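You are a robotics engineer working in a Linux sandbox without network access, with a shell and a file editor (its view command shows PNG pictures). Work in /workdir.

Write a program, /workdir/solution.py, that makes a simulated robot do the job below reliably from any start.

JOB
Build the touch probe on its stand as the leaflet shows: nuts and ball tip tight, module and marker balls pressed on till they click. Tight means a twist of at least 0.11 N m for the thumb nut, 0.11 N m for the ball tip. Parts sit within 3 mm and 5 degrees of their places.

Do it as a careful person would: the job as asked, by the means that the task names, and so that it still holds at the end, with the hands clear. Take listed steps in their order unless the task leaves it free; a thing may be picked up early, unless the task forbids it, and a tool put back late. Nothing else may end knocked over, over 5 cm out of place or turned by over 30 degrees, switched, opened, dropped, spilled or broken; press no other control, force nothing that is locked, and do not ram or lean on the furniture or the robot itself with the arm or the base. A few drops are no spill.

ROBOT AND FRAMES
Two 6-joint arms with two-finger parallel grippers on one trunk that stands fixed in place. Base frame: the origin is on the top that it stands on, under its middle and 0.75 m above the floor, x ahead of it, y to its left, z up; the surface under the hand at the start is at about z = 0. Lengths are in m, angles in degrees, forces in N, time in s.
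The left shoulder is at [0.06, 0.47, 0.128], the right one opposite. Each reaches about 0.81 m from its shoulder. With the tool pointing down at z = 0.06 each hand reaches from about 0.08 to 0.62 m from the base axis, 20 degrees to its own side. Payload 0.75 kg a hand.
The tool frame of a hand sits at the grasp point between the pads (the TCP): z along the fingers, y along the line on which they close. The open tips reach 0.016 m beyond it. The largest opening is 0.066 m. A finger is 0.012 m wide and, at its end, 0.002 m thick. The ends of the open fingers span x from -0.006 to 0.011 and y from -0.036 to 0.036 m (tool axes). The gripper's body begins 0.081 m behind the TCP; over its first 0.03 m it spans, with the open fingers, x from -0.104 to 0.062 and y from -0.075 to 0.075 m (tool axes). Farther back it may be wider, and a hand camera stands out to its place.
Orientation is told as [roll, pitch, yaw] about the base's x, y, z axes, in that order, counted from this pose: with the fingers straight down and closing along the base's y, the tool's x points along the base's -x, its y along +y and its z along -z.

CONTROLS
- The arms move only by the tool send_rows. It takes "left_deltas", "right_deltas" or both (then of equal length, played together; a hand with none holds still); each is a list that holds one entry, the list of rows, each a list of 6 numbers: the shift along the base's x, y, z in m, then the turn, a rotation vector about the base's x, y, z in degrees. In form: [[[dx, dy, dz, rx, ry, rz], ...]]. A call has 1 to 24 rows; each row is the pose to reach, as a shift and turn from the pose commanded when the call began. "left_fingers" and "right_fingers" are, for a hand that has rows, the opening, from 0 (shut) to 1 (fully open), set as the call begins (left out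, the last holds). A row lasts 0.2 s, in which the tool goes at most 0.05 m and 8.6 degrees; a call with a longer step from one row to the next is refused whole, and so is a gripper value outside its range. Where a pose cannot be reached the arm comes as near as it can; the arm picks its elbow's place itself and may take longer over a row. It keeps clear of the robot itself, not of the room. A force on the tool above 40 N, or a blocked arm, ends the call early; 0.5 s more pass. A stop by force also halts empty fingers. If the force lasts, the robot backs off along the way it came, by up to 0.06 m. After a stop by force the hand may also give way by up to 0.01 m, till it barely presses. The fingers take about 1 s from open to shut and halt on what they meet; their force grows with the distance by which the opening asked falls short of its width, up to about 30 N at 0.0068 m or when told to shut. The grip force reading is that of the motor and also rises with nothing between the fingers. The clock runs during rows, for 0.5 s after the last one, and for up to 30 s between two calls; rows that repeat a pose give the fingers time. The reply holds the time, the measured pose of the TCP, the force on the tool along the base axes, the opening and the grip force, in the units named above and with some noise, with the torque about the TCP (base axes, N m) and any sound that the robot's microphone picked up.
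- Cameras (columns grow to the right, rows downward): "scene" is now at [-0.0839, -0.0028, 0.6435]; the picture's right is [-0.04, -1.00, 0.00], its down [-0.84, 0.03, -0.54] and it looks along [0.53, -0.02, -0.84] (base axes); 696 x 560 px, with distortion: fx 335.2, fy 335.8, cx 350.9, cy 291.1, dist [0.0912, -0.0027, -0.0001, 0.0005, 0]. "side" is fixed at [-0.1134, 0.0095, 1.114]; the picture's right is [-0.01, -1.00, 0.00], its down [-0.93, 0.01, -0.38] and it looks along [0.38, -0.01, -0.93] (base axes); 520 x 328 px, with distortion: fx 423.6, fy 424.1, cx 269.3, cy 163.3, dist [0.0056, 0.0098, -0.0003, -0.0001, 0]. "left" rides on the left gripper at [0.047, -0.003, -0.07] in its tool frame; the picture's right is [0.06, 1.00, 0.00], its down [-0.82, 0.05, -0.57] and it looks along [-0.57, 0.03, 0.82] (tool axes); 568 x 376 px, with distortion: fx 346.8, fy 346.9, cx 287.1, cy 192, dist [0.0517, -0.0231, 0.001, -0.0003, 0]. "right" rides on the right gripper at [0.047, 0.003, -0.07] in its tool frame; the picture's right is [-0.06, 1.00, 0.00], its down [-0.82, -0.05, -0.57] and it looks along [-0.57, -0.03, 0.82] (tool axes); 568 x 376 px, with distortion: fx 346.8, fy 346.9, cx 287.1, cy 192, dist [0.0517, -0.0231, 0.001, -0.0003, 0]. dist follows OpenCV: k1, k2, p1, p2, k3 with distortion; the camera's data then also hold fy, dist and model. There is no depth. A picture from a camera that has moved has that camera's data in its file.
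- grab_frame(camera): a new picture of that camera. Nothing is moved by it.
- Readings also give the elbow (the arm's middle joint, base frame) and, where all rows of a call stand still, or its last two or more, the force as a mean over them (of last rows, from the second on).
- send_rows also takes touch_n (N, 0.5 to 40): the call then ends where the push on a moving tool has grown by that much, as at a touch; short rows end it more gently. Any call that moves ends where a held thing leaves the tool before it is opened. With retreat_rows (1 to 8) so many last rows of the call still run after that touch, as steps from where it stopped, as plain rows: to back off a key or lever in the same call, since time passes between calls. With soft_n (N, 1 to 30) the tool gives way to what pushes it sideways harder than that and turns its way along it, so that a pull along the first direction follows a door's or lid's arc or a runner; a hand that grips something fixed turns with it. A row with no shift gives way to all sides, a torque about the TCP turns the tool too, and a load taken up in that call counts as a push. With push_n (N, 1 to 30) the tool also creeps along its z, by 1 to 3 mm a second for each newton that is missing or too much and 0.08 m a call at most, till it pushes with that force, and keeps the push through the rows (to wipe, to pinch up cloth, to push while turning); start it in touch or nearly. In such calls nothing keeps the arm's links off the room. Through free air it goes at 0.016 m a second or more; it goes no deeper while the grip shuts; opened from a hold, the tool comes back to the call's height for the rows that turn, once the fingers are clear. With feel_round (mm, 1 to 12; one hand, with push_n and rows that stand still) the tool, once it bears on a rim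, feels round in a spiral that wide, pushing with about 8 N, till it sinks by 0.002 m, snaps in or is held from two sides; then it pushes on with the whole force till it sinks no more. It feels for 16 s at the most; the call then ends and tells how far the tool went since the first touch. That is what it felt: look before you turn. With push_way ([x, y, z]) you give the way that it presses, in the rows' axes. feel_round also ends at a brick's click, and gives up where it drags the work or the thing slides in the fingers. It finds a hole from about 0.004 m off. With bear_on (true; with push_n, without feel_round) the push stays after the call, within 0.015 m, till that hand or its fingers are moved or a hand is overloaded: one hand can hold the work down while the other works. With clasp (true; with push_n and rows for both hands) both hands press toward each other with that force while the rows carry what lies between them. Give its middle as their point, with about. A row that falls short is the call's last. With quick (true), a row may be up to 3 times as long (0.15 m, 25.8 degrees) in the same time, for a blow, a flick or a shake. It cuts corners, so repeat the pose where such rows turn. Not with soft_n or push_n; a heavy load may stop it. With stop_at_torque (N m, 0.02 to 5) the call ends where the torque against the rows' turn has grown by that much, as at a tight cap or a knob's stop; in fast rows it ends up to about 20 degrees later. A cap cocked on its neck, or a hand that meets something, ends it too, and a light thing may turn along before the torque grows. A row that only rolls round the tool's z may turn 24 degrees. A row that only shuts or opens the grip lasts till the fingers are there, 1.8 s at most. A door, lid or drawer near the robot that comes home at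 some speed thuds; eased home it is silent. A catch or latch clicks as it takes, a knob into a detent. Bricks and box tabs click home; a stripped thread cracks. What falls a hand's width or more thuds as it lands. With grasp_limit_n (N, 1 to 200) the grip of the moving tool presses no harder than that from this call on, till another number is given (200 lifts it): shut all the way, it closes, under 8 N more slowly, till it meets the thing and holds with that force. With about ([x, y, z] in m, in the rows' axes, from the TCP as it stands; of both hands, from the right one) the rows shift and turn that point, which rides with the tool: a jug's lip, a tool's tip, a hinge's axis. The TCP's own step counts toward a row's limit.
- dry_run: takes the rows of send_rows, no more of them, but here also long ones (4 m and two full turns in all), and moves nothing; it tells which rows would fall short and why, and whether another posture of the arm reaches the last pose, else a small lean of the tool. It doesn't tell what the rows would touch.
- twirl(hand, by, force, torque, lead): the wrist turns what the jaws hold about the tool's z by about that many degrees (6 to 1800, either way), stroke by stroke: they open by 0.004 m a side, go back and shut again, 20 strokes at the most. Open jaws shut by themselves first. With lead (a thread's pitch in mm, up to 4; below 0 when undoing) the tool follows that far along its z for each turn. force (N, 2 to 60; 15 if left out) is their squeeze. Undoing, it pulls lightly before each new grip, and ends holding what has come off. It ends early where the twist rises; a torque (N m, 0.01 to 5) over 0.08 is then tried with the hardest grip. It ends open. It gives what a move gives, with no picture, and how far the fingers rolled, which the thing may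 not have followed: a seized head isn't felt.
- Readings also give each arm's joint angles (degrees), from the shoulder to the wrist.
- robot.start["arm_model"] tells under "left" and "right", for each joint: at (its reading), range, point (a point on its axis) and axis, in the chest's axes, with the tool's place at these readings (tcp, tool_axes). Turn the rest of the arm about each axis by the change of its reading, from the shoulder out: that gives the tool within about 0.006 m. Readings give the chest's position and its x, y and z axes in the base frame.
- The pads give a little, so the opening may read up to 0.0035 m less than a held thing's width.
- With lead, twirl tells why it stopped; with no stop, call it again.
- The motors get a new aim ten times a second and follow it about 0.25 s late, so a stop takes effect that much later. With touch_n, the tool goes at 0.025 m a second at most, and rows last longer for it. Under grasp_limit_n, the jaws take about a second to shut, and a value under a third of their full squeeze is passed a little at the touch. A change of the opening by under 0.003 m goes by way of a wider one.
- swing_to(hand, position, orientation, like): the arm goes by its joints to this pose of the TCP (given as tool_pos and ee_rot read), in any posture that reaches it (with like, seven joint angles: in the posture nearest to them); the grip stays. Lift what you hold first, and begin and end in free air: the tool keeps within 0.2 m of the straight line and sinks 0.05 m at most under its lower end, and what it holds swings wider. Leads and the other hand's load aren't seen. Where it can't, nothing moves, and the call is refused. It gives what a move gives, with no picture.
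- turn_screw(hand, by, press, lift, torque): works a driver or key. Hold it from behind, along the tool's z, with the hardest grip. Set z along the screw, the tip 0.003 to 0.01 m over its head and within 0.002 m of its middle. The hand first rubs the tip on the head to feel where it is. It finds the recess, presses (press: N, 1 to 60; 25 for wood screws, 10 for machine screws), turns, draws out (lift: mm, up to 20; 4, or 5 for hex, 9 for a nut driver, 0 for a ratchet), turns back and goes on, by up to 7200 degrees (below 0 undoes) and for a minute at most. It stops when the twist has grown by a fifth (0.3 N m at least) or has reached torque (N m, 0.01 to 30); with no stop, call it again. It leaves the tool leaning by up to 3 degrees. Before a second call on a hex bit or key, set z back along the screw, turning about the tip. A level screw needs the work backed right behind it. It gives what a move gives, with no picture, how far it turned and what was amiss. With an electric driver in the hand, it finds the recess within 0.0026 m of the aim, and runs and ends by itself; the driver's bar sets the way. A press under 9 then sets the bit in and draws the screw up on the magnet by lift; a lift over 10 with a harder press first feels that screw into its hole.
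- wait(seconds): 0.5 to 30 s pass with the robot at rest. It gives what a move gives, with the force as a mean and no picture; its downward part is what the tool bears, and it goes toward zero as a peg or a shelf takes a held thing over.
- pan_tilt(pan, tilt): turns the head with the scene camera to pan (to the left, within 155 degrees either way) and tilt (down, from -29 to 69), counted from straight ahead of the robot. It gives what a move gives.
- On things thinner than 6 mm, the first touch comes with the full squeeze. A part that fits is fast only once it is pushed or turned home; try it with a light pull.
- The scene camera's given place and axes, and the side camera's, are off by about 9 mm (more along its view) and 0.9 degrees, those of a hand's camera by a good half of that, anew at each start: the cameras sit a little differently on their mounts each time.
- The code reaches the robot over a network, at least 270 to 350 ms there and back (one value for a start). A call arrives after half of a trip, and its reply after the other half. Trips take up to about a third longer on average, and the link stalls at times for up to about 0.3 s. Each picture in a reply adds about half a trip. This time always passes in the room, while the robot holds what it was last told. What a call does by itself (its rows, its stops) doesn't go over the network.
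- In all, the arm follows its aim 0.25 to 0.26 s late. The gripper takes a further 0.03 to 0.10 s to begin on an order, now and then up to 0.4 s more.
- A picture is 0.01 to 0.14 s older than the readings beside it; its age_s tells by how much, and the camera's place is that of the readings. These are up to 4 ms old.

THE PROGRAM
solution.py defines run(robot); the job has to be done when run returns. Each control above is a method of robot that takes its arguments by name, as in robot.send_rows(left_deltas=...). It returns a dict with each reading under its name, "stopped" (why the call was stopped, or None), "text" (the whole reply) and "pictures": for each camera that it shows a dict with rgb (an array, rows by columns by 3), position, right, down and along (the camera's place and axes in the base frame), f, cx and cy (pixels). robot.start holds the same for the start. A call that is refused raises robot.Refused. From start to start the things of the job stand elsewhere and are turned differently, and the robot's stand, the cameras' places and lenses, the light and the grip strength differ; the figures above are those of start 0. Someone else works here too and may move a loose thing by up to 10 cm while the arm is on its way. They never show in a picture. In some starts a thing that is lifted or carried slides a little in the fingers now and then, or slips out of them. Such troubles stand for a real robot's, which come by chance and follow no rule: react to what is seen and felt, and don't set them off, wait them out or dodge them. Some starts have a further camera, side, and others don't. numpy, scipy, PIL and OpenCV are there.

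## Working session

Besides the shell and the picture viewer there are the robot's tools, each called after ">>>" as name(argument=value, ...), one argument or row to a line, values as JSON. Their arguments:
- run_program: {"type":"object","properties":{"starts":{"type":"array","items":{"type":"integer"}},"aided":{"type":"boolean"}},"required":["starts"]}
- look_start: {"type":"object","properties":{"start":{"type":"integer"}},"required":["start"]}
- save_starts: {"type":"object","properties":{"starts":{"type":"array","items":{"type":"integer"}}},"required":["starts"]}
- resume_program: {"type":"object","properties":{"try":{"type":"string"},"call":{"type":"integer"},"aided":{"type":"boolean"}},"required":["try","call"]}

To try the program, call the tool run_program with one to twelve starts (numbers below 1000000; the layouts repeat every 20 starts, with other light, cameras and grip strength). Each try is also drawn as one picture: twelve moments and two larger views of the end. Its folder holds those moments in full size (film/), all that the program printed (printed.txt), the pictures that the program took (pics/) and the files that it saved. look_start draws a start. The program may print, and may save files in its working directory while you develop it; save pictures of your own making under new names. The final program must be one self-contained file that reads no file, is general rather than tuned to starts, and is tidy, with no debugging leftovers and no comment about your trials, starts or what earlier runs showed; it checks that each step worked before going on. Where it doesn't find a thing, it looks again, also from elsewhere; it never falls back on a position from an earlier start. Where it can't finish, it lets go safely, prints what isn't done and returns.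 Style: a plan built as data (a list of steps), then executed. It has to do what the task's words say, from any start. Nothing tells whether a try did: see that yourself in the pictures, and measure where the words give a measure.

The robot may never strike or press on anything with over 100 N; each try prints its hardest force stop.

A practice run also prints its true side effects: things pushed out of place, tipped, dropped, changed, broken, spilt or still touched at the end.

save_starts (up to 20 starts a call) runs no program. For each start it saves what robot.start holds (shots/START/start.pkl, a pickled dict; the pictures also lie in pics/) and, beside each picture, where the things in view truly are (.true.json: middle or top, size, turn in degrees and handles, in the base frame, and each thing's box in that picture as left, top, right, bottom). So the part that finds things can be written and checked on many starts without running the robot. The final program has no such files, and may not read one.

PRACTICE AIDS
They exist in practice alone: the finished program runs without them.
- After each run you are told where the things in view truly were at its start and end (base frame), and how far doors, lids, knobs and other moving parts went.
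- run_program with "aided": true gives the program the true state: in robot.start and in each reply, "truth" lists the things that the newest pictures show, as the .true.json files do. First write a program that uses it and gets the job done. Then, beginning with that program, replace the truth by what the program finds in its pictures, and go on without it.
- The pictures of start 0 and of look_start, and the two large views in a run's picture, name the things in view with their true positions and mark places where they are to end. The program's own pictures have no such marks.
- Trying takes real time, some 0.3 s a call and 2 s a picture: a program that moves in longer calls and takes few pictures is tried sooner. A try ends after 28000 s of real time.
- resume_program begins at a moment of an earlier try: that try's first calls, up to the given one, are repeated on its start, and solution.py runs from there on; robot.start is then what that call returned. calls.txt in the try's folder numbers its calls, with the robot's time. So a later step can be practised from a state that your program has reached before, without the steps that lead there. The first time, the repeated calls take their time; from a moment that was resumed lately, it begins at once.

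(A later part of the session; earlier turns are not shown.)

```bash
cd /workdir && ls -la . src dev && wc -l src/*.py dev/*.py
```

```text
.:
total 92
drwxr-xr-x  9 agent agent  4096 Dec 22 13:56 .
drwxr-xr-x 22 root  root   4096 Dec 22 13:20 ..
-rw-r--r--  1 agent agent   647 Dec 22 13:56 build.py
drwxr-xr-x  2 agent agent  4096 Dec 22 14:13 dev
drwxr-xr-x  2 agent agent  4096 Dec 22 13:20 pics
drwxr-xr-x 21 agent agent  4096 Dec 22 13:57 runs
drwxr-xr-x 22 agent agent  4096 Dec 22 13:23 shots
-rw-r--r--  1 agent agent 46265 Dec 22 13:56 solution.py
drwxr-xr-x  2 agent agent  4096 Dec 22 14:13 src
drwxr-xr-x  3 agent agent  4096 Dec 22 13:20 start0
drwxr-xr-x  2 agent agent  4096 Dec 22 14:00 tmp

dev:
total 52
drwxr-xr-x 2 agent agent 4096 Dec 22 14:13 .
drwxr-xr-x 9 agent agent 4096 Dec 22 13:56 ..
-rw-r--r-- 1 agent agent 5133 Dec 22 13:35 calib.py
-rw-r--r-- 1 agent agent  397 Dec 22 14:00 ed.py
-rw-r--r-- 1 agent agent 2043 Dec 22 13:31 explore2.py
-rw-r--r-- 1 agent agent 1657 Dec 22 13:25 explore_lib.py
-rw-r--r-- 1 agent agent 2612 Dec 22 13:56 hooks.py
-rw-r--r-- 1 agent agent 1300 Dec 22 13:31 kin.py
-rw-r--r-- 1 agent agent  597 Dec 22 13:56 m_survey.py
-rw-r--r-- 1 agent agent 2610 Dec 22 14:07 show.py
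-rw-r--r-- 1 agent agent 1584 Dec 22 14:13 t_detect.py
-rw-r--r-- 1 agent agent 1210 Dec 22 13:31 util.py

src:
total 80
drwxr-xr-x 2 agent agent  4096 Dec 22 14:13 .
drwxr-xr-x 9 agent agent  4096 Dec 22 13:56 ..
-rw-r--r-- 1 agent agent  2947 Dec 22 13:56 a_geom.py
-rw-r--r-- 1 agent agent  8562 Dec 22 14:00 b_solids.py
-rw-r--r-- 1 agent agent  4277 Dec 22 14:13 c_parts.py
-rw-r--r-- 1 agent agent 12192 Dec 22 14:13 d_vision.py
-rw-r--r-- 1 agent agent  8451 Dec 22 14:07 e_arm.py
-rw-r--r-- 1 agent agent  5344 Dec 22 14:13 f_world.py
-rw-r--r-- 1 agent agent  5199 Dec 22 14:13 g_calibrate.py
-rw-r--r-- 1 agent agent  7947 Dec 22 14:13 h_survey.py
  118 src/a_geom.py
  168 src/b_solids.py
   83 src/c_parts.py
  202 src/d_vision.py
  168 src/e_arm.py
  105 src/f_world.py
  102 src/g_calibrate.py
  145 src/h_survey.py
   92 dev/calib.py
    8 dev/ed.py
   39 dev/explore2.py
   37 dev/explore_lib.py
   46 dev/hooks.py
   30 dev/kin.py
   11 dev/m_survey.py
   37 dev/show.py
   25 dev/t_detect.py
   23 dev/util.py
 1439 total
```

```bash
cd /workdir && cat src/a_geom.py src/b_solids.py src/c_parts.py
```

```text
"""Builds the touch probe on its stand, as the leaflet shows.

Lengths are in millimetres and angles in degrees; poses are 4 x 4 matrices.
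"""
import itertools
from collections import namedtuple
from copy import copy
from dataclasses import dataclass
from functools import cached_property, lru_cache

import cv2
import numpy as np
from scipy.optimize import least_squares
from scipy.spatial.transform import Rotation

# ---------------------------------------------------------------- poses

X, Y, Z = np.eye(3)
RAD = np.pi / 180


def unit(v):
    return v / np.maximum(np.linalg.norm(v, axis=-1, keepdims=True), 1e-12)


def norm(v):
    return np.linalg.norm(v, axis=-1)


def wrap(angle, period=360.0):
    return (angle + period / 2) % period - period / 2


def shift(x=0.0, y=0.0, z=0.0):
    pose = np.eye(4)
    pose[:3, 3] = x, y, z
    return pose


def turn(rotvec):
    pose = np.eye(4)
    pose[:3, :3] = cv2.Rodrigues(np.asarray(rotvec, float) * RAD)[0]
    return pose


def spun(axis, angle):
    """A turn about the x, y or z axis, given by its index."""
    pose, i, j = np.eye(4), (axis + 1) % 3, (axis + 2) % 3
    pose[i, i] = pose[j, j] = np.cos(angle * RAD)
    pose[j, i] = np.sin(angle * RAD)
    pose[i, j] = -pose[j, i]
    return pose


def nudge(step):
    """The pose of a shift followed by a rotation vector."""
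    return shift(*step[:3]) @ turn(step[3:6])


def inv(pose):
    back = np.eye(4)
    back[:3, :3] = pose[:3, :3].T
    back[:3, 3] = -pose[:3, 3] @ pose[:3, :3]
    return back


def moved(pose, points):
    return np.asarray(points, float) @ pose[:3, :3].T + pose[:3, 3]


def rotvec(pose):
    return Rotation.from_matrix(pose[:3, :3]).as_rotvec(degrees=True)


def step_between(start, end):
    """Shift and rotation vector, in base axes, that lead from one pose to another."""
    return np.r_[end[:3, 3] - start[:3, 3], rotvec(end @ inv(start))]


def stepped(start, step):
    end = turn(step[3:]) @ start
    end[:3, 3] = start[:3, 3] + step[:3]
    return end


def about(point, step):
    """The motion, in base axes, that turns about a point and shifts it."""
    return shift(*point) @ nudge(step) @ shift(*-point)


def frame(origin, z_axis, x_hint=X):
    """A pose with the given z axis, its x axis as near as can be to the hint."""
    z_axis = unit(np.asarray(z_axis, float))
    y_axis = np.cross(z_axis, x_hint)
    y_axis = unit(y_axis if np.linalg.norm(y_axis) > 1e-3 else np.cross(z_axis, np.roll(x_hint, 1)))
    pose = shift(*origin)
    pose[:3, :3] = np.c_[np.cross(y_axis, z_axis), y_axis, z_axis]
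    return pose


def heading(angle):
    angle = np.asarray(angle, float) * RAD
    return np.stack([np.cos(angle), np.sin(angle), 0 * angle], -1)


def bearing(v):
    return np.arctan2(v[1], v[0]) / RAD


def angle_between(a, b):
    return np.arccos(np.clip(unit(a) @ unit(b), -1, 1)) / RAD


def tilt(pose):
    return angle_between(pose[:3, 2], Z)


DOWN = turn(180 * Y)
from a_geom import *

# ---------------------------------------------------------------- solids
# A solid is convex and of one colour. It has bounding planes, patches (points on its surface, with
# normals as long as the area they stand for), and it gives points and tangents on its edges.


def samples(length):
    """How many points stand for an edge of this length."""
    return int(min(max(round(2.2 * length ** 0.75), 2), 110))


def line_points(start, end):
    count = samples(norm(end - start))
    share = (np.arange(count)[:, None] + 0.5) / count
    return np.hstack([start + share * (end - start), 0 * share + unit(end - start)])


def circle_points(centre, radius, axes=np.eye(3)):
    angles = np.linspace(0, 360, samples(6.3 * radius), endpoint=False)
    return np.hstack([centre + radius * heading(angles) @ axes.T, heading(angles + 90) @ axes.T])


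def outside(across, along):
    """The distance from a solid, given the distances from its side and from its nearer end."""
    return np.hypot(np.maximum(across, 0), np.maximum(along, 0)) + np.minimum(np.maximum(across, along), 0)


class Cone:
    """An upright cylinder or truncated cone."""

    def __init__(self, colour, radius, low, high, top_radius=None, at=(0, 0), rims=(0, 1), bevel=0.25):
        self.colour, self.radii = colour, (radius, top_radius or radius)
        self.ends = np.array([[at[0], at[1], low], [at[0], at[1], high]], float)
        self.slope = (self.radii[0] - self.radii[1]) / (high - low)
        self.rims = [circle_points(self.ends[i] + (1 - 2 * i) * bevel * Z, self.radii[i] - bevel) for i in rims]
        around = heading(np.arange(0, 360, 10 if radius > 20 else 20))
        self.corners = np.concatenate([end + r * around for end, r in zip(self.ends, self.radii)])
        normals = unit(around + self.slope * Z)
        offsets = -np.sum(normals * (self.ends[0] + np.cos(np.pi / len(around)) * radius * around), 1)
        self.planes = np.r_[np.c_[normals, offsets], [[0, 0, -1, low], [0, 0, 1, -high]]]
        share = np.pi / len(around)
        self.patches = np.concatenate(
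            [np.c_[self.ends.mean(0) + np.mean(self.radii) * around, normals * 2 * share * radius * (high - low)]]
            + [np.c_[end + 0.75 * r * around, 0 * around + way * share * r * r]
               for end, r, way in zip(self.ends, self.radii, (-Z, Z))])

    def edges(self, eye):
        sight = eye - self.ends[0]
        graze = (self.radii[0] - self.slope * sight[2]) / max(np.hypot(*sight[:2]), 1e-6)
        if abs(graze) >= 1:
            return self.rims
        sides = heading(bearing(sight) + np.array([-1, 1]) * np.arccos(graze) / RAD)
        return self.rims + [line_points(*(self.ends + np.outer(self.radii, side))) for side in sides]

    def distance(self, points):
        low, high = self.ends[:, 2]
        radius = self.radii[0] - self.slope * (np.clip(points[..., 2], low, high) - low)
        return outside(norm(points[..., :2] - self.ends[0, :2]) - radius,
                       np.maximum(low - points[..., 2], points[..., 2] - high))


class Ball:
    def __init__(self, colour, radius, height):
        self.colour, self.radius, self.centre = colour, radius, height * Z
        level = np.linspace(-1, 1, 90)[:, None]
        normals = heading(137.5 * np.arange(90)) * np.sqrt(1 - level ** 2) + level * Z
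        self.corners = self.centre + radius * normals
        self.planes = np.c_[normals, -normals @ self.centre - 0.96 * radius]
        self.patches = np.c_[self.corners, normals * 4 * np.pi * radius ** 2 / 45][::2]

    def edges(self, eye):
        sight = eye - self.centre
        share = min(self.radius ** 2 / (sight @ sight), 0.9)
        return [circle_points(self.centre + share * sight, self.radius * np.sqrt(1 - share),
                              frame((0, 0, 0), sight)[:3, :3])]

    def distance(self, points):
        return norm(points - self.centre) - self.radius


class Prism:
    """An upright prism on a convex outline that runs anticlockwise."""

    def __init__(self, colour, outline, low, high, sides=None):
        self.colour, self.low, self.high = colour, low, high
        foot, top = outline + low * Z, outline + high * Z
        self.corners = np.r_[foot, top]
        runs = np.roll(outline, -1, 0) - outline
        normals = unit(np.cross(runs, Z))
        self.planes = np.r_[np.c_[normals, -np.sum(normals * foot, 1)], [[0, 0, -1, low], [0, 0, 1, -high]]]
        lines = [(ring[i], ring[i] + runs[i]) for ring in (foot, top) for i in sides or range(len(ring))]
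        self.lines = [np.concatenate([line_points(*ends) for ends in lines + ([] if sides else [*zip(foot, top)])])]
        middle = outline.mean(0)
        wedges = np.cross(outline - middle, runs) / 6
        self.patches = np.concatenate([
            np.r_[np.c_[spots + (low + high) / 2 * Z, np.cross(runs, Z) * (high - low) / 3],
                  np.c_[0.7 * spots + 0.3 * middle + high * Z, wedges],
                  np.c_[0.7 * spots + 0.3 * middle + low * Z, -wedges]]
            for spots in (outline + share * runs for share in (0.2, 0.5, 0.8))])

    def edges(self, eye):
        return self.lines

    def distance(self, points):
        return outside((points @ self.planes[:-2, :3].T + self.planes[:-2, 3]).max(-1),
                       np.maximum(self.low - points[..., 2], points[..., 2] - self.high))


def oblong(length, width, at=(0, 0), angle=0):
    corners = np.array([[-1, -1, 0], [1, -1, 0], [1, 1, 0], [-1, 1, 0]]) * [length / 2, width / 2, 0]
    return moved(spun(2, angle), corners + [at[0], at[1], 0])


def hexagon(flats):
    return heading(np.arange(6) * 60) * flats / 3 ** 0.5


def rim(radius, height, at=(0, 0)):
    return circle_points(np.array([at[0], at[1], height], float), radius)


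def border(outline, height):
    return np.concatenate([line_points(a + height * Z, b + height * Z)
                           for a, b in zip(outline, np.roll(outline, -1, 0))])


class Shape:
    """A rigid thing: solids, and marks on them such as the rims of holes."""

    def __init__(self, solids, marks=(), creases=0.35):
        self.creases = creases  # the weight of an edge that isn't on its solid's outline
        self.solids, self.marks = list(solids), np.concatenate([np.zeros((0, 6)), *marks])
        self.corners = np.concatenate([solid.corners for solid in self.solids])
        self.patches = np.concatenate([solid.patches for solid in self.solids])
        self.colours = np.concatenate([[solid.colour] * len(solid.patches) for solid in self.solids])
        self.height = self.corners[:, 2].max()
        self.radius = norm(self.corners[:, :2]).max()
        self.middle = Z * (self.height + self.corners[:, 2].min()) / 2
        self.size = norm(self.corners - self.middle).max()

    def entered(self, eye, points, margin=-0.35):
        """Where the rays from the eye through the points enter each solid, grown by the margin: 1 is at the point."""
        found = []
        for solid in self.solids:
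            rate = solid.planes[:, :3] @ (points - eye).T + 1e-9
            cross = (margin - solid.planes[:, :3] @ eye - solid.planes[:, 3])[:, None] / rate
            enter = np.maximum(np.where(rate < 0, cross, 0).max(0), 0)
            found.append(np.where(enter < np.where(rate > 0, cross, np.inf).min(0), enter, np.inf))
        return np.array(found)

    def aspect(self, eye):
        """What an eye sees: edges with their weights, and patches with their areas and colours."""
        groups = [np.concatenate([np.zeros((0, 6)), *solid.edges(eye)]) for solid in self.solids]
        owners = np.repeat(np.arange(len(groups)), [len(group) for group in groups])
        edges = np.concatenate(groups + [self.marks])
        facing = np.sum(unit(eye - self.patches[:, :3]) * self.patches[:, 3:], 1)
        front = np.flatnonzero(facing > 0.25 * norm(self.patches[:, 3:]))
        entered = self.entered(eye, np.r_[edges, self.patches[front]][:, :3])
        on_outline = np.isinf(entered[owners, np.arange(len(owners))])
        weights = np.r_[np.where(on_outline, 1, self.creases), np.ones(len(self.marks))]
        edge_seen, patch_seen = np.split(entered.min(0) > 1, [len(edges)])
        edge_seen, front = edge_seen & (weights > 0), front[patch_seen]
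        return edges[edge_seen], weights[edge_seen], self.patches[front, :3], facing[front], self.colours[front]

    def distance(self, points):
        """Each point's distance from the shape; below zero inside it."""
        return np.min([solid.distance(points) for solid in self.solids], 0)
from b_solids import *

# ---------------------------------------------------------------- the parts of the probe
# Each part's frame lies at its foot, with z along its axis as it is built in.

DARK, METAL, WHITE, TEAL, GREEN, RED, BRASS, BLUE, WOOD = range(9)
THIRDS = (0, 120, 240)
STUDS = [36 * heading(angle) for angle in THIRDS]
POCKETS = [34 * heading(angle + 60) for angle in THIRDS]
PINS = [50 * heading(angle) for angle in THIRDS]


@dataclass(eq=False)
class Kind:
    name: str
    shape: Shape
    period: int = 0  # the turn about its axis after which it looks the same; 0 if it is round
    width: float = 0  # between the fingers
    holds: tuple = ()  # places to grip it: x, y, z and the direction of the closing line
    rests: tuple = (0,)  # the tilts at which it can rest on a table
    reversible: bool = False


STAND = Kind("stand", Shape(
    [Prism(DARK, oblong(129.4, 129.4), 2.4, 13.4), Cone(METAL, 48.1, 25.8, 36.1)]
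    + [Cone(METAL, 2.85, 36, 83, at=stud, rims=()) for stud in STUDS]
    + [Cone(METAL, 2.85, 83, 84.2, 1.9, at=stud, rims=(1,), bevel=0) for stud in STUDS],
    [border(oblong(9.2, 19.1), 36)], creases=0), 360)
MODULE = Kind("amplifier module", Shape(
    [Prism(GREEN, oblong(19.7, 25.7), 6.1, 22.9), Prism(DARK, oblong(7.8, 18), 0, 6.1)],
    [border(oblong(9.2, 9.8), 23)]), 180, 20, ((0, 0, 18.5, 0),), (0, 90, 180, 45))
RING = Kind("sensor ring", Shape(
    [Cone(DARK, 48, 0, 12)],
    [rim(20, 12)] + [rim(3.45, 12, stud) for stud in STUDS] + [rim(10.45, 12, pocket) for pocket in POCKETS]),
    120, 28, tuple((*pocket[:2], 7, bearing(pocket)) for pocket in POCKETS))
CELL = Kind("load cell", Shape(
    [Cone(METAL, 10, 0, 6, rims=(0,)), Cone(BLUE, 10, 6, 10.3, rims=()), Cone(METAL, 10, 10.3, 12, rims=(1,)),
     Cone(METAL, 3.4, 12, 14, rims=(1,))]), 0, 20, ((0, 0, 9, 0),), (0, 90, 180))
PLATE = Kind("tool plate", Shape(
    [Cone(METAL, 48, 0, 6), Cone(METAL, 13, 6, 18), Prism(METAL, hexagon(10), 18, 81),
     Cone(METAL, 3, 81, 93, rims=(1,))],
    [rim(3.5, 6, stud) for stud in STUDS]), 120, 10, tuple((0, 0, 66, angle + 30) for angle in THIRDS))
BUSH = Kind("spring bush", Shape([Cone(TEAL, 8, 0, 10)], [rim(3.4, 0), rim(3.4, 10)]),
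            0, 16, ((0, 0, 7, 0),), (0, 90), reversible=True)
NUT = Kind("thumb nut", Shape([Cone(BRASS, 6.8, 0, 4, rims=(0,)), Cone(BRASS, 10, 4, 15)], [rim(3.5, 0), rim(3.5, 15)]),
           0, 20, ((0, 0, 10.5, 0),), (0, 90, 180))
STEM = Kind("probe stem", Shape([Cone(RED, 10, 0, 55)], [rim(6, 0), rim(6, 55)]),
            0, 20, ((0, 0, 40, 0),), (0, 90), reversible=True)
STAR = Kind("marker star", Shape(
    [Cone(METAL, 13.4, 0, 8, bevel=0)]
    + [Prism(METAL, oblong(47, 12, (35.5, 0), angle), 0, 8, sides=(0, 1, 2)) for angle in THIRDS]
    + [Cone(METAL, 2, 8, 14, at=pin, rims=(1,)) for pin in PINS],
    [border(hexagon(10.7), 8)]), 120, 12, tuple((*(28 * heading(angle))[:2], 5.5, angle + 90) for angle in THIRDS))
TIP = Kind("ball tip", Shape(
    [Cone(METAL, 11, 0, 14), Cone(METAL, 9, 14, 18.7, 3.85, rims=()), Cone(METAL, 3.85, 18.7, 33, rims=()),
     Ball(METAL, 8, 39.2)], [rim(3.5, 0)]), 0, 22, ((0, 0, 9, 0),), (0, 95))
MARKER = Kind("marker ball", Shape([Cone(DARK, 6.1, 0, 9.5, rims=(0,)), Ball(WHITE, 8, 14.8)]),
              0, 16, ((0, 0, 14.3, 0),), (0, 83))
BOARD = Kind("board", Shape([Prism(WOOD, oblong(269.4, 269.4), 0, 8)], creases=0), 90)
PEGS = (Kind("pegs of kit A", Shape([Prism(DARK, oblong(25, 38, (-60, 70)), 8, 15),
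                                     Cone(METAL, 4.5, 8, 18, at=(-60, -55))]), 360),
        Kind("pegs of kit B", Shape([Cone(METAL, 2.4, 8, 14, at=(x, y)) for x in (20, -35) for y in (100, 52.5, 5)]
                                    + [Cone(METAL, 5, 8, 20, at=(20, -85))]), 360))
KIT = {RING: 1, PLATE: 1, STAR: 1, MODULE: 1, STEM: 1, BUSH: 3, NUT: 3, TIP: 1, CELL: 3, MARKER: 3}


@dataclass(eq=False)
class Thing:
    kind: Kind
    pose: np.ndarray
    score: float = 1.0
    built_in: bool = False

    @property
    def middle(self):
        return moved(self.pose, self.kind.shape.middle)

    @property
    def bottom(self):
        return moved(self.pose, self.kind.shape.corners)[:, 2].min()

    def distance(self, points):
        return self.kind.shape.distance(moved(inv(self.pose), points))
```

```bash
cd /workdir && cat src/d_vision.py src/e_arm.py
```

```text
from c_parts import *

# ---------------------------------------------------------------- pictures

FINGER_COVER = np.array([[8.1, 0, 16.3], [8.3, 1.7, 14.3], [17.6, 22.5, -32], [23.3, 20, -43.7],
                         [23.3, 60, -43.7], [-25, 90, -46], [-24, 6, -46], [-1.7, -0.2, 14.6]])
Trace = namedtuple("Trace", "points pixels normals weights patches areas colours")


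def doubts(place, lean, spin=None):
    """The covariance of a pose in base axes, from its likely errors of place, lean and spin."""
    return np.diag(np.r_[np.ones(3) * place, lean, lean, lean if spin is None else spin] ** 2)


class Picture:
    """A camera's picture, with the means to match shapes against it."""

    def __init__(self, shot, pose=None):
        self.rgb = np.asarray(shot["rgb"], np.uint8)
        self.focal = np.array([shot["f"], shot.get("fy", shot["f"])])
        self.centre = np.array([shot["cx"], shot["cy"]])
        self.lens = np.array(shot.get("dist", np.zeros(5)), float)
        self.pose = frame(1000 * np.array(shot["position"]), shot["along"], shot["right"]) if pose is None else pose
        self.clear = np.ones(self.rgb.shape[:2], np.uint8)

    @property
    def eye(self):
        return self.pose[:3, 3]

    def cover_fingers(self, tool, opening):
        for side in (-1, 1):
            outline = self.pixels(moved(tool, (FINGER_COVER + opening / 2 * Y) * [1, side, 1]))
            cv2.fillPoly(self.clear, [np.round(outline).astype(np.int32)], 0)
        self.clear = cv2.erode(self.clear, np.ones((5, 5), np.uint8))

    def pixels(self, points):
        local = (points - self.eye) @ self.pose[:3, :3]
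        flat = local[..., :2] / np.maximum(local[..., 2:], 1)
        square = np.minimum(np.sum(flat ** 2, -1, keepdims=True), 2.5)
        return flat * (1 + square * (self.lens[0] + square * self.lens[1])) * self.focal + self.centre

    def ground(self, pixels, height):
        """Where the rays through the pixels reach a height."""
        matrix = np.array([[self.focal[0], 0, self.centre[0]], [0, self.focal[1], self.centre[1]], [0, 0, 1]])
        flat = cv2.undistortPoints(np.asarray(pixels, float).reshape(-1, 1, 2), matrix, self.lens)[:, 0]
        rays = np.c_[flat, np.ones(len(flat))] @ self.pose[:3, :3].T
        return self.eye + rays * (height - self.eye[2]) / np.minimum(rays[:, 2:], -0.01)

    def scale(self, point):
        """Pixels to the millimetre at a point."""
        return self.focal[0] / max((point - self.eye) @ self.pose[:3, 2], 1)

    def shows(self, points, others=()):
        """Which of the points lie in the picture, hidden neither by the fingers nor by other things."""
        column, row = np.round(self.pixels(points)).astype(int).T
        shown = (column > 2) & (column < self.clear.shape[1] - 3) & (row > 2) & (row < self.clear.shape[0] - 3)
        shown[shown] = self.clear[row[shown], column[shown]] > 0
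        for other in others:
            near = shown & (norm(np.cross(unit(points - self.eye), other.middle - self.eye)) < other.kind.shape.size)
            if near.any():
                back = inv(other.pose)
                shown[near] = other.kind.shape.entered(moved(back, self.eye), moved(back, points[near]), 0.3) > 0.99
        return shown

    @cached_property
    def cast(self):
        """The camera's colour cast, taken from the white table cloth."""
        colours = self.rgb[self.clear > 0][::7] + 1.0
        low, high = np.percentile(colours[:, 2], [75, 93])
        cloth = np.median(colours[(colours[:, 2] >= low) & (colours[:, 2] <= high)], 0)
        return cloth / cloth.mean()

    @cached_property
    def smooth(self):
        """The picture, rid of some noise and scaled so that the table cloth is grey and about 200 bright."""
        image = cv2.GaussianBlur((self.rgb / self.cast).astype(np.float32), (0, 0), 0.6)
        return image * np.float32(200 / (np.percentile(image[self.clear > 0][::7].max(1), 85) + 1))

    def grain(self, blur):
        """The direction of the edges, as cosine and sine of twice its angle; zero where there are none."""
        blurred = cv2.GaussianBlur(self.smooth, (0, 0), blur)
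        across, down = cv2.Sobel(blurred, -1, 1, 0) / 8, cv2.Sobel(blurred, -1, 0, 1) / 8
        a, b, c = (across ** 2).mean(2), (down ** 2).mean(2), (across * down).mean(2)
        return np.array([a - b, 2 * c]) / (a + b + (blurred.mean(2) + 30) / np.float32(18 * blur))

    @cached_property
    def layers(self):
        """The coarse grain, followed by how much each pixel looks like each colour."""
        layers = np.concatenate([self.grain(1.3), colour_layers(self.smooth / 200)])
        return (100 * layers * self.clear).astype(np.int8)

    def trace(self, thing, others=()):
        """The edges of a thing that should show (points, pixels, normals, weights), and its patches."""
        edges, weights, patches, areas, colours = thing.kind.shape.aspect(moved(inv(thing.pose), self.eye))
        points, patches = moved(thing.pose, edges[:, :3]), moved(thing.pose, patches)
        edge_shown, patch_shown = np.split(
            self.shows(np.r_[points, patches], [other for other in others if other is not thing]), [len(points)])
        points, ahead = points[edge_shown], 0.1 * edges[edge_shown, 3:] @ thing.pose[:3, :3].T
        pixels = self.pixels(points)
        runs = self.pixels(points + ahead) - pixels
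        foreshortened = np.minimum(norm(runs) / (0.08 * self.scale(thing.middle)), 1)
        return Trace(points, pixels, unit(runs)[:, ::-1] * [-1, 1], weights[edge_shown] * foreshortened,
                     self.pixels(patches[patch_shown]), areas[patch_shown], colours[patch_shown])

    def tally(self, layers, pixels, weights, reach):
        """The weighted sum of the layers' values at the pixels, for every shift within reach."""
        spots = np.round(pixels[:, ::-1]).astype(int)
        low, high, shape = spots.min(0) - reach, spots.max(0) + reach + 1, np.array(self.clear.shape)
        inside = tuple(slice(a, b) for a, b in zip(np.maximum(low, 0), high))
        padding = np.maximum([-low, high - shape], 0).T.ravel()
        total = 0
        for layer in set(layers):
            kernel = np.zeros(high - low - 2 * reach, np.float32)
            np.add.at(kernel, tuple((spots[layers == layer] - low - reach).T), weights[layers == layer])
            window = cv2.copyMakeBorder(self.layers[layer][inside].astype(np.float32), *padding, cv2.BORDER_CONSTANT)
            total = total + cv2.matchTemplate(window, kernel, cv2.TM_CCORR) / 100
        return total

    def scores(self, thing, offsets, others=(), play=0.0):
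        """How well a thing's edges and colours match at each of some offsets, give or take the play."""
        trace = self.trace(thing, others)
        if len(trace.pixels) < 12:
            return np.zeros(len(offsets))
        a, b = trace.normals.T
        share = 0.6 * trace.weights / (trace.weights.sum() + 6)
        totals = np.sqrt(np.bincount(trace.colours, trace.areas))
        tint = 0.4 * trace.areas / totals[trace.colours] / (totals.sum() + 1e-6)
        shifts = np.round(self.pixels(thing.middle + offsets) - self.pixels(thing.middle)).astype(int).clip(-700, 700)
        reach = np.abs(shifts).max() + 2
        scores = self.tally(
            np.r_[np.repeat([0, 1], len(share)), trace.colours + 2], np.r_[trace.pixels, trace.pixels, trace.patches],
            np.r_[share * (a * a - b * b), share * 2 * a * b, tint], reach)
        scores = cv2.dilate(scores, np.ones((1 + 2 * round(play * self.scale(thing.middle)),) * 2, np.uint8))
        return scores[shifts[:, 1] + reach, shifts[:, 0] + reach]

    def edge_offsets(self, pixels, normals, reach):
        """How far along each normal the likeliest edge lies, and how clear it is."""
        steps = np.arange(-int(2 * reach) - 2, int(2 * reach) + 3) / 2
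        profile = 0
        for aside in (-1.2, 0, 1.2):
            spots = (pixels + aside * normals[:, ::-1] * [-1, 1])[:, None] + normals[:, None] * steps[:, None]
            profile = profile + cv2.remap(self.smooth, spots.astype(np.float32), None, cv2.INTER_CUBIC,
                                          borderMode=cv2.BORDER_REPLICATE) / 3
        slope = norm(profile[:, 2:] - profile[:, :-2]) / np.sqrt((profile.mean((1, 2))[:, None] + 30) / 55)
        before, here, after, steps = slope[:, :-2], slope[:, 1:-1], slope[:, 2:], steps[2:-2]
        merit = ((here >= before) & (here > after) & (here > 2)) * np.sqrt(here) * np.exp(-(steps / reach) ** 2)
        best = np.arange(len(pixels)), merit.argmax(1)
        between = (before - after)[best] / np.minimum((before - 2 * here + after)[best], -1e-6) / 4
        return steps[best[1]] + np.clip(between, -1, 1), (merit[best] > 0) * here[best] ** 2 / (here[best] ** 2 + 16)

    def fit(self, things, doubt, others=(), reach=4.0, pivot=None):
        """The motion that lays the things' edges on those of the picture, the doubt left, and the share that fits."""
        pivot = things[0].middle if pivot is None else pivot
        others = [other for other in others if other not in things]
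        step, prior = np.zeros(6), np.linalg.inv(doubt)
        for span in np.geomspace(reach, 1.5, 7):
            shifted = [Thing(thing.kind, about(pivot, step) @ thing.pose) for thing in things]
            traces = [self.trace(thing, shifted + others) for thing in shifted]
            points, pixels, normals, weights = (np.concatenate([trace[i] for trace in traces]) for i in range(4))
            if len(points) < 12:
                return np.eye(4), doubt, 0.0
            offsets, clarity = self.edge_offsets(pixels, normals, span)
            trust = weights * clarity / (1 + (3 * offsets / span) ** 2) ** 2 / (0.5 * span) ** 2
            rates = np.array([np.sum((self.pixels(moved(about(pivot + step[:3], way), points)) - pixels) * normals, 1)
                              for way in 0.01 * np.eye(6)]) / 0.01
            known = prior + (rates * trust) @ rates.T
            step = step + np.linalg.solve(known, rates @ (trust * offsets) - prior @ step)
        fitting = weights * np.sqrt(clarity) * np.exp(-(offsets / 1.1) ** 2)
        return about(pivot, step), np.linalg.inv(known), fitting.sum() / (weights.sum() + 3)


def colour_layers(image):
    """How much each pixel looks like each colour, from -1 to 1."""
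    def rising(value, low, high):
        return np.clip(2 * (value - low) / (high - low) - 1, -1, 1)

    logs, bright = np.log(image + 0.08), image.max(2)
    red, blue = logs[..., 0] - logs[..., 1], logs[..., 2] - logs[..., 1]
    grey = rising(np.hypot(red, blue), 0.3, 0.12)
    tests = {DARK: [rising(bright, 0.65, 0.35), grey],
             METAL: [np.maximum(rising(bright, 1.0, 0.65), 0), rising(bright, 0.08, 0.25), np.maximum(grey, -0.5)],
             WHITE: [rising(bright, 0.4, 0.7), grey],
             TEAL: [rising(red, -0.05, -0.3), rising(blue, -0.25, -0.1), rising(blue, 0.3, 0.15)],
             GREEN: [rising(red, -0.05, -0.25), rising(blue, -0.08, -0.25)],
             RED: [rising(red, 0.35, 0.65), rising(red + blue, 0.1, 0.4)],
             BRASS: [rising(blue, -0.35, -0.6), rising(red, -0.1, 0.05)],
             BLUE: [rising(blue, -0.05, 0.2), rising(blue + red, -0.25, -0.05)],
             WOOD: [rising(red - blue, 0.12, 0.3), rising(bright, 0.2, 0.5)]}
    return np.array([np.min(tests[colour], 0) for colour in sorted(tests)])


def matches(kind, poses, pictures, reach, heights=(0,), others=(), play=0.0):
    """Shifts a kind of thing from each pose to where the pictures match it best; the best comes first."""
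    scale = max(picture.scale(poses[0][:3, 3]) for picture in pictures)
    across = np.linspace(-reach, reach, 2 * min(int(reach * scale) + 1, 70) + 1)
    offsets = np.stack(np.meshgrid(across, across, heights), -1).reshape(-1, 3)
    straying = 0.01 * (norm(offsets) / (reach + 1)) ** 2
    found = []
    for pose in poses:
        scores = np.mean([picture.scores(Thing(kind, pose), offsets, others, play) for picture in pictures], 0)
        found.append(Thing(kind, shift(*offsets[np.argmax(scores - straying)]) @ pose, scores.max()))
    return sorted(found, key=lambda thing: -thing.score)
from d_vision import *

# ---------------------------------------------------------------- arms
# Joint angles are counted from the arm stretched level along the base's x axis: waist, shoulder,
# elbow, forearm roll, wrist pitch and wrist roll.

JOINT_LOW = np.array([-165, -175, 14, -165, 14, -165])
JOINT_HIGH = np.array([165, -12, 158, 165, 121, 165])
STICTION = np.array([0.08, 0.75, 0.18, 0.08, 0.08, 0.06])  # how far a moving joint trails its command
WIDEST = 66.0
FINGER_TIP = 15.5
ROW_UNITS = np.array([0.001, 0.001, 0.001, 1, 1, 1])


class Linkage:
    """The kinematics of one arm."""

    def __init__(self, start, side):
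        model = start["arm_model"][side]
        points = 1000 * (np.array(model["point"] + [model["tcp"]]) + start["chest position"])[[1, 3, 5, 7]]
        self.shoulder = points[0]
        self.upper, self.fore, self.hand = np.linalg.norm(np.diff(points, axis=0), axis=1)

    def frames(self, q):
        elbow = shift(*self.shoulder) @ spun(2, q[0]) @ spun(1, q[1]) @ shift(self.upper)
        wrist = elbow @ spun(1, q[2]) @ shift(self.fore)
        tool = wrist @ spun(0, q[3]) @ spun(1, q[4]) @ spun(0, q[5]) @ shift(self.hand) @ spun(1, 90)
        return elbow, wrist, tool

    def tool(self, q):
        return self.frames(q)[2]

    def solve(self, pose):
        """The joint angles for a tool pose, with the elbow up; they may lie outside the joints' range."""
        reach = pose[:3, 3] - self.hand * pose[:3, 2] - self.shoulder
        bend = np.arccos(np.clip((reach @ reach - self.upper ** 2 - self.fore ** 2)
                                 / (2 * self.upper * self.fore), -1, 1))
        rise = (np.arctan2(reach[2], np.hypot(*reach[:2]))
                + np.arctan2(self.fore * np.sin(bend), self.upper + self.fore * np.cos(bend)))
        rest = spun(1, (rise - bend) / RAD) @ spun(2, -bearing(reach)) @ pose @ spun(1, -90)
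        return np.array([bearing(reach) * RAD, -rise, bend, np.arctan2(rest[1, 0], -rest[2, 0]),
                         np.arccos(np.clip(rest[0, 0], -1, 1)), np.arctan2(rest[0, 1], rest[0, 2])]) / RAD


def spare_range(q):
    """How far the joint nearest to the end of its range is from it."""
    return np.minimum(q - JOINT_LOW, JOINT_HIGH - q).min()


@lru_cache(maxsize=None)
def hand_balls(opening):
    """Balls (centre and radius, in the tool's frame) that fill the hand."""
    finger = []
    for depth, count in ((1.2, 4), (4, 4), (8, 4), (13, 4), (19, 3), (27, 3), (37, 3), (50, 3), (68, 2)):
        radius = 0.9 + 0.175 * min(depth, 58)
        for x in np.linspace(-1.5 - 0.365 * min(depth, 58) + radius, 8.4 + 0.22 * min(depth, 58) - radius, count):
            finger.append([x, opening / 2 + 0.1 * min(depth, 50) + radius, FINGER_TIP - depth, radius])
    rail = [[x, y, -97, 16] for x in (-7, 7) for y in range(-60, 61, 20)]
    cameras = [[49, 0, -74, 14], [35, 0, -92, 10], [-50, 0, -120, 20], [-84, -9, -114, 22], [-84, 9, -114, 22]]
    wrist = [[0, 0, z, 34] for z in (-130, -165, -200)]
    return np.r_[finger, np.array(finger) * [1, -1, 1, 1], rail, cameras, wrist]


class Arm:
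    """One arm with its hand camera. Poses are true ones: the readings as corrected by calibration."""

    def __init__(self, robot, side):
        self.robot, self.side = robot, side
        self.linkage = Linkage(robot.start, side)
        self.read(robot.start)
        self.aim = self.q.copy()
        self.given_mount = inv(self.linkage.tool(self.q)) @ Picture(robot.start["pictures"][side]).pose
        self.set_errors(np.zeros(18))
        self.bias = np.eye(4)
        self.load, self.grip = None, None
        self.casts = []

    def set_errors(self, errors):
        """Takes the errors of the joints' zeros, of the camera's mount and of the shoulder's place."""
        self.offsets = errors[:6]
        self.mount = self.given_mount @ nudge(errors[6:12])
        self.footing = about(self.linkage.shoulder, errors[12:])

    def tool(self, q):
        return self.bias @ self.footing @ self.linkage.tool(q + self.offsets)

    def solve(self, pose):
        return self.linkage.solve(inv(self.bias @ self.footing) @ pose) - self.offsets

    @property
    def pose(self):
        return self.tool(self.q)

    def balls(self, q, opening):
        """Balls that fill the hand and the forearm at these joint angles."""
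        elbow, wrist, tool = (self.bias @ self.footing @ link for link in self.linkage.frames(q + self.offsets))
        hand = hand_balls(round(opening))
        forearm = np.c_[np.linspace(elbow[:3, 3], wrist[:3, 3], 6)[2:-1], np.full(3, 38)]
        return np.r_[np.c_[moved(tool, hand[:, :3]), hand[:, 3]], forearm]

    def read(self, reply):
        pose = shift(*(1000 * np.array(reply[self.side + "_tool_pos"])))
        pose[:3, :3] = Rotation.from_euler("xyz", reply[self.side + "_ee_rot"], degrees=True).as_matrix()
        self.q = self.linkage.solve(pose @ DOWN)
        self.opening = 1000 * reply[self.side + "_opening"]
        self.reply = reply

    def send(self, aims, opening=None, **options):
        """Plays a list of commanded joint angles as rows; tells whether they all ran."""
        if opening is not None:
            options[self.side + "_fingers"] = float(np.clip(opening / WIDEST, 0, 1))
        for first in range(0, len(aims), 24):
            start, batch = self.linkage.tool(self.aim), aims[first:first + 24]
            rows = [(step_between(start, self.linkage.tool(aim)) * ROW_UNITS).tolist() for aim in batch]
            self.read(self.robot.send_rows(**{self.side + "_deltas": [rows]}, **options))
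            self.aim = self.q.copy() if self.reply["stopped"] else batch[-1]
            if self.reply["stopped"]:
                return False
        return True

    def paced(self, way, pace):
        """Rows along a way through joint angles, with a gentle start and end."""
        fine = np.concatenate([np.linspace(a, b, 12) for a, b in zip(way, way[1:])])
        poses = [self.linkage.tool(q) for q in fine]
        steps = np.array([step_between(a, b) for a, b in zip(poses, poses[1:])])
        length = np.r_[0, np.cumsum(np.maximum(norm(steps[:, :3]) / pace, norm(steps[:, 3:]) / 8) + 1e-9)]
        speeds = np.ones(1)
        while speeds.sum() < length[-1]:
            count = np.arange(len(speeds) + 1)
            speeds = np.minimum(np.minimum(0.4 * (count + 1), 0.3 * (count[::-1] + 0.7)), 1)
        marks = np.cumsum(speeds) * length[-1] / speeds.sum()
        return list(np.array([np.interp(marks, length, joint) for joint in fine.T]).T)

    def move(self, way, opening=None, pace=45.0):
        """Goes through free air by way of the given joint angles, allowing for the joints' friction."""
        before = self.q if len(way) == 1 else way[-2]
        change = way[-1] - before
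        lead = np.where(np.abs(change) > 0.06, np.sign(change) * STICTION, self.aim - self.q)
        finished = self.send(self.paced([self.aim, *way[:-1], way[-1] + np.clip(lead, -STICTION, STICTION)], pace),
                             opening)
        went = self.q - before
        self.aim = self.q + np.where(np.abs(went) > 0.25, np.sign(went) * STICTION,
                                     np.clip(self.aim - self.q, -STICTION, STICTION))
        return finished

    def settle(self, pose, spot=FINGER_TIP * Z, across=1.0, along=1.5, tries=5):
        """Corrects the tool till a spot in its frame is near enough to where the pose puts it."""
        for attempt in range(tries + 1):
            miss = moved(pose, spot) - moved(self.pose, spot)
            if norm(miss[:2]) < across and abs(miss[2]) < along and norm(rotvec(pose @ inv(self.pose))) < 1.2:
                return True
            if attempt < tries:
                goal = self.solve(shift(z=-miss[2]) @ pose if abs(miss[2]) < along / 2 else pose)
                self.move([self.q + 0.85 * (goal - self.q)], pace=12)
        return False

    def set_fingers(self, opening, **options):
        self.send([self.aim], opening, **options)

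    def look(self):
        picture = Picture(self.robot.grab_frame(camera=self.side)["pictures"][self.side])
        picture.arm, picture.q = self, self.linkage.solve(picture.pose @ inv(self.given_mount))
        self.q = picture.q
        picture.pose = self.pose @ self.mount
        picture.cover_fingers(self.pose, self.opening)
        self.casts = (self.casts + [picture.cast])[:15]
        picture.cast = np.median(self.casts, 0)
        return picture
```

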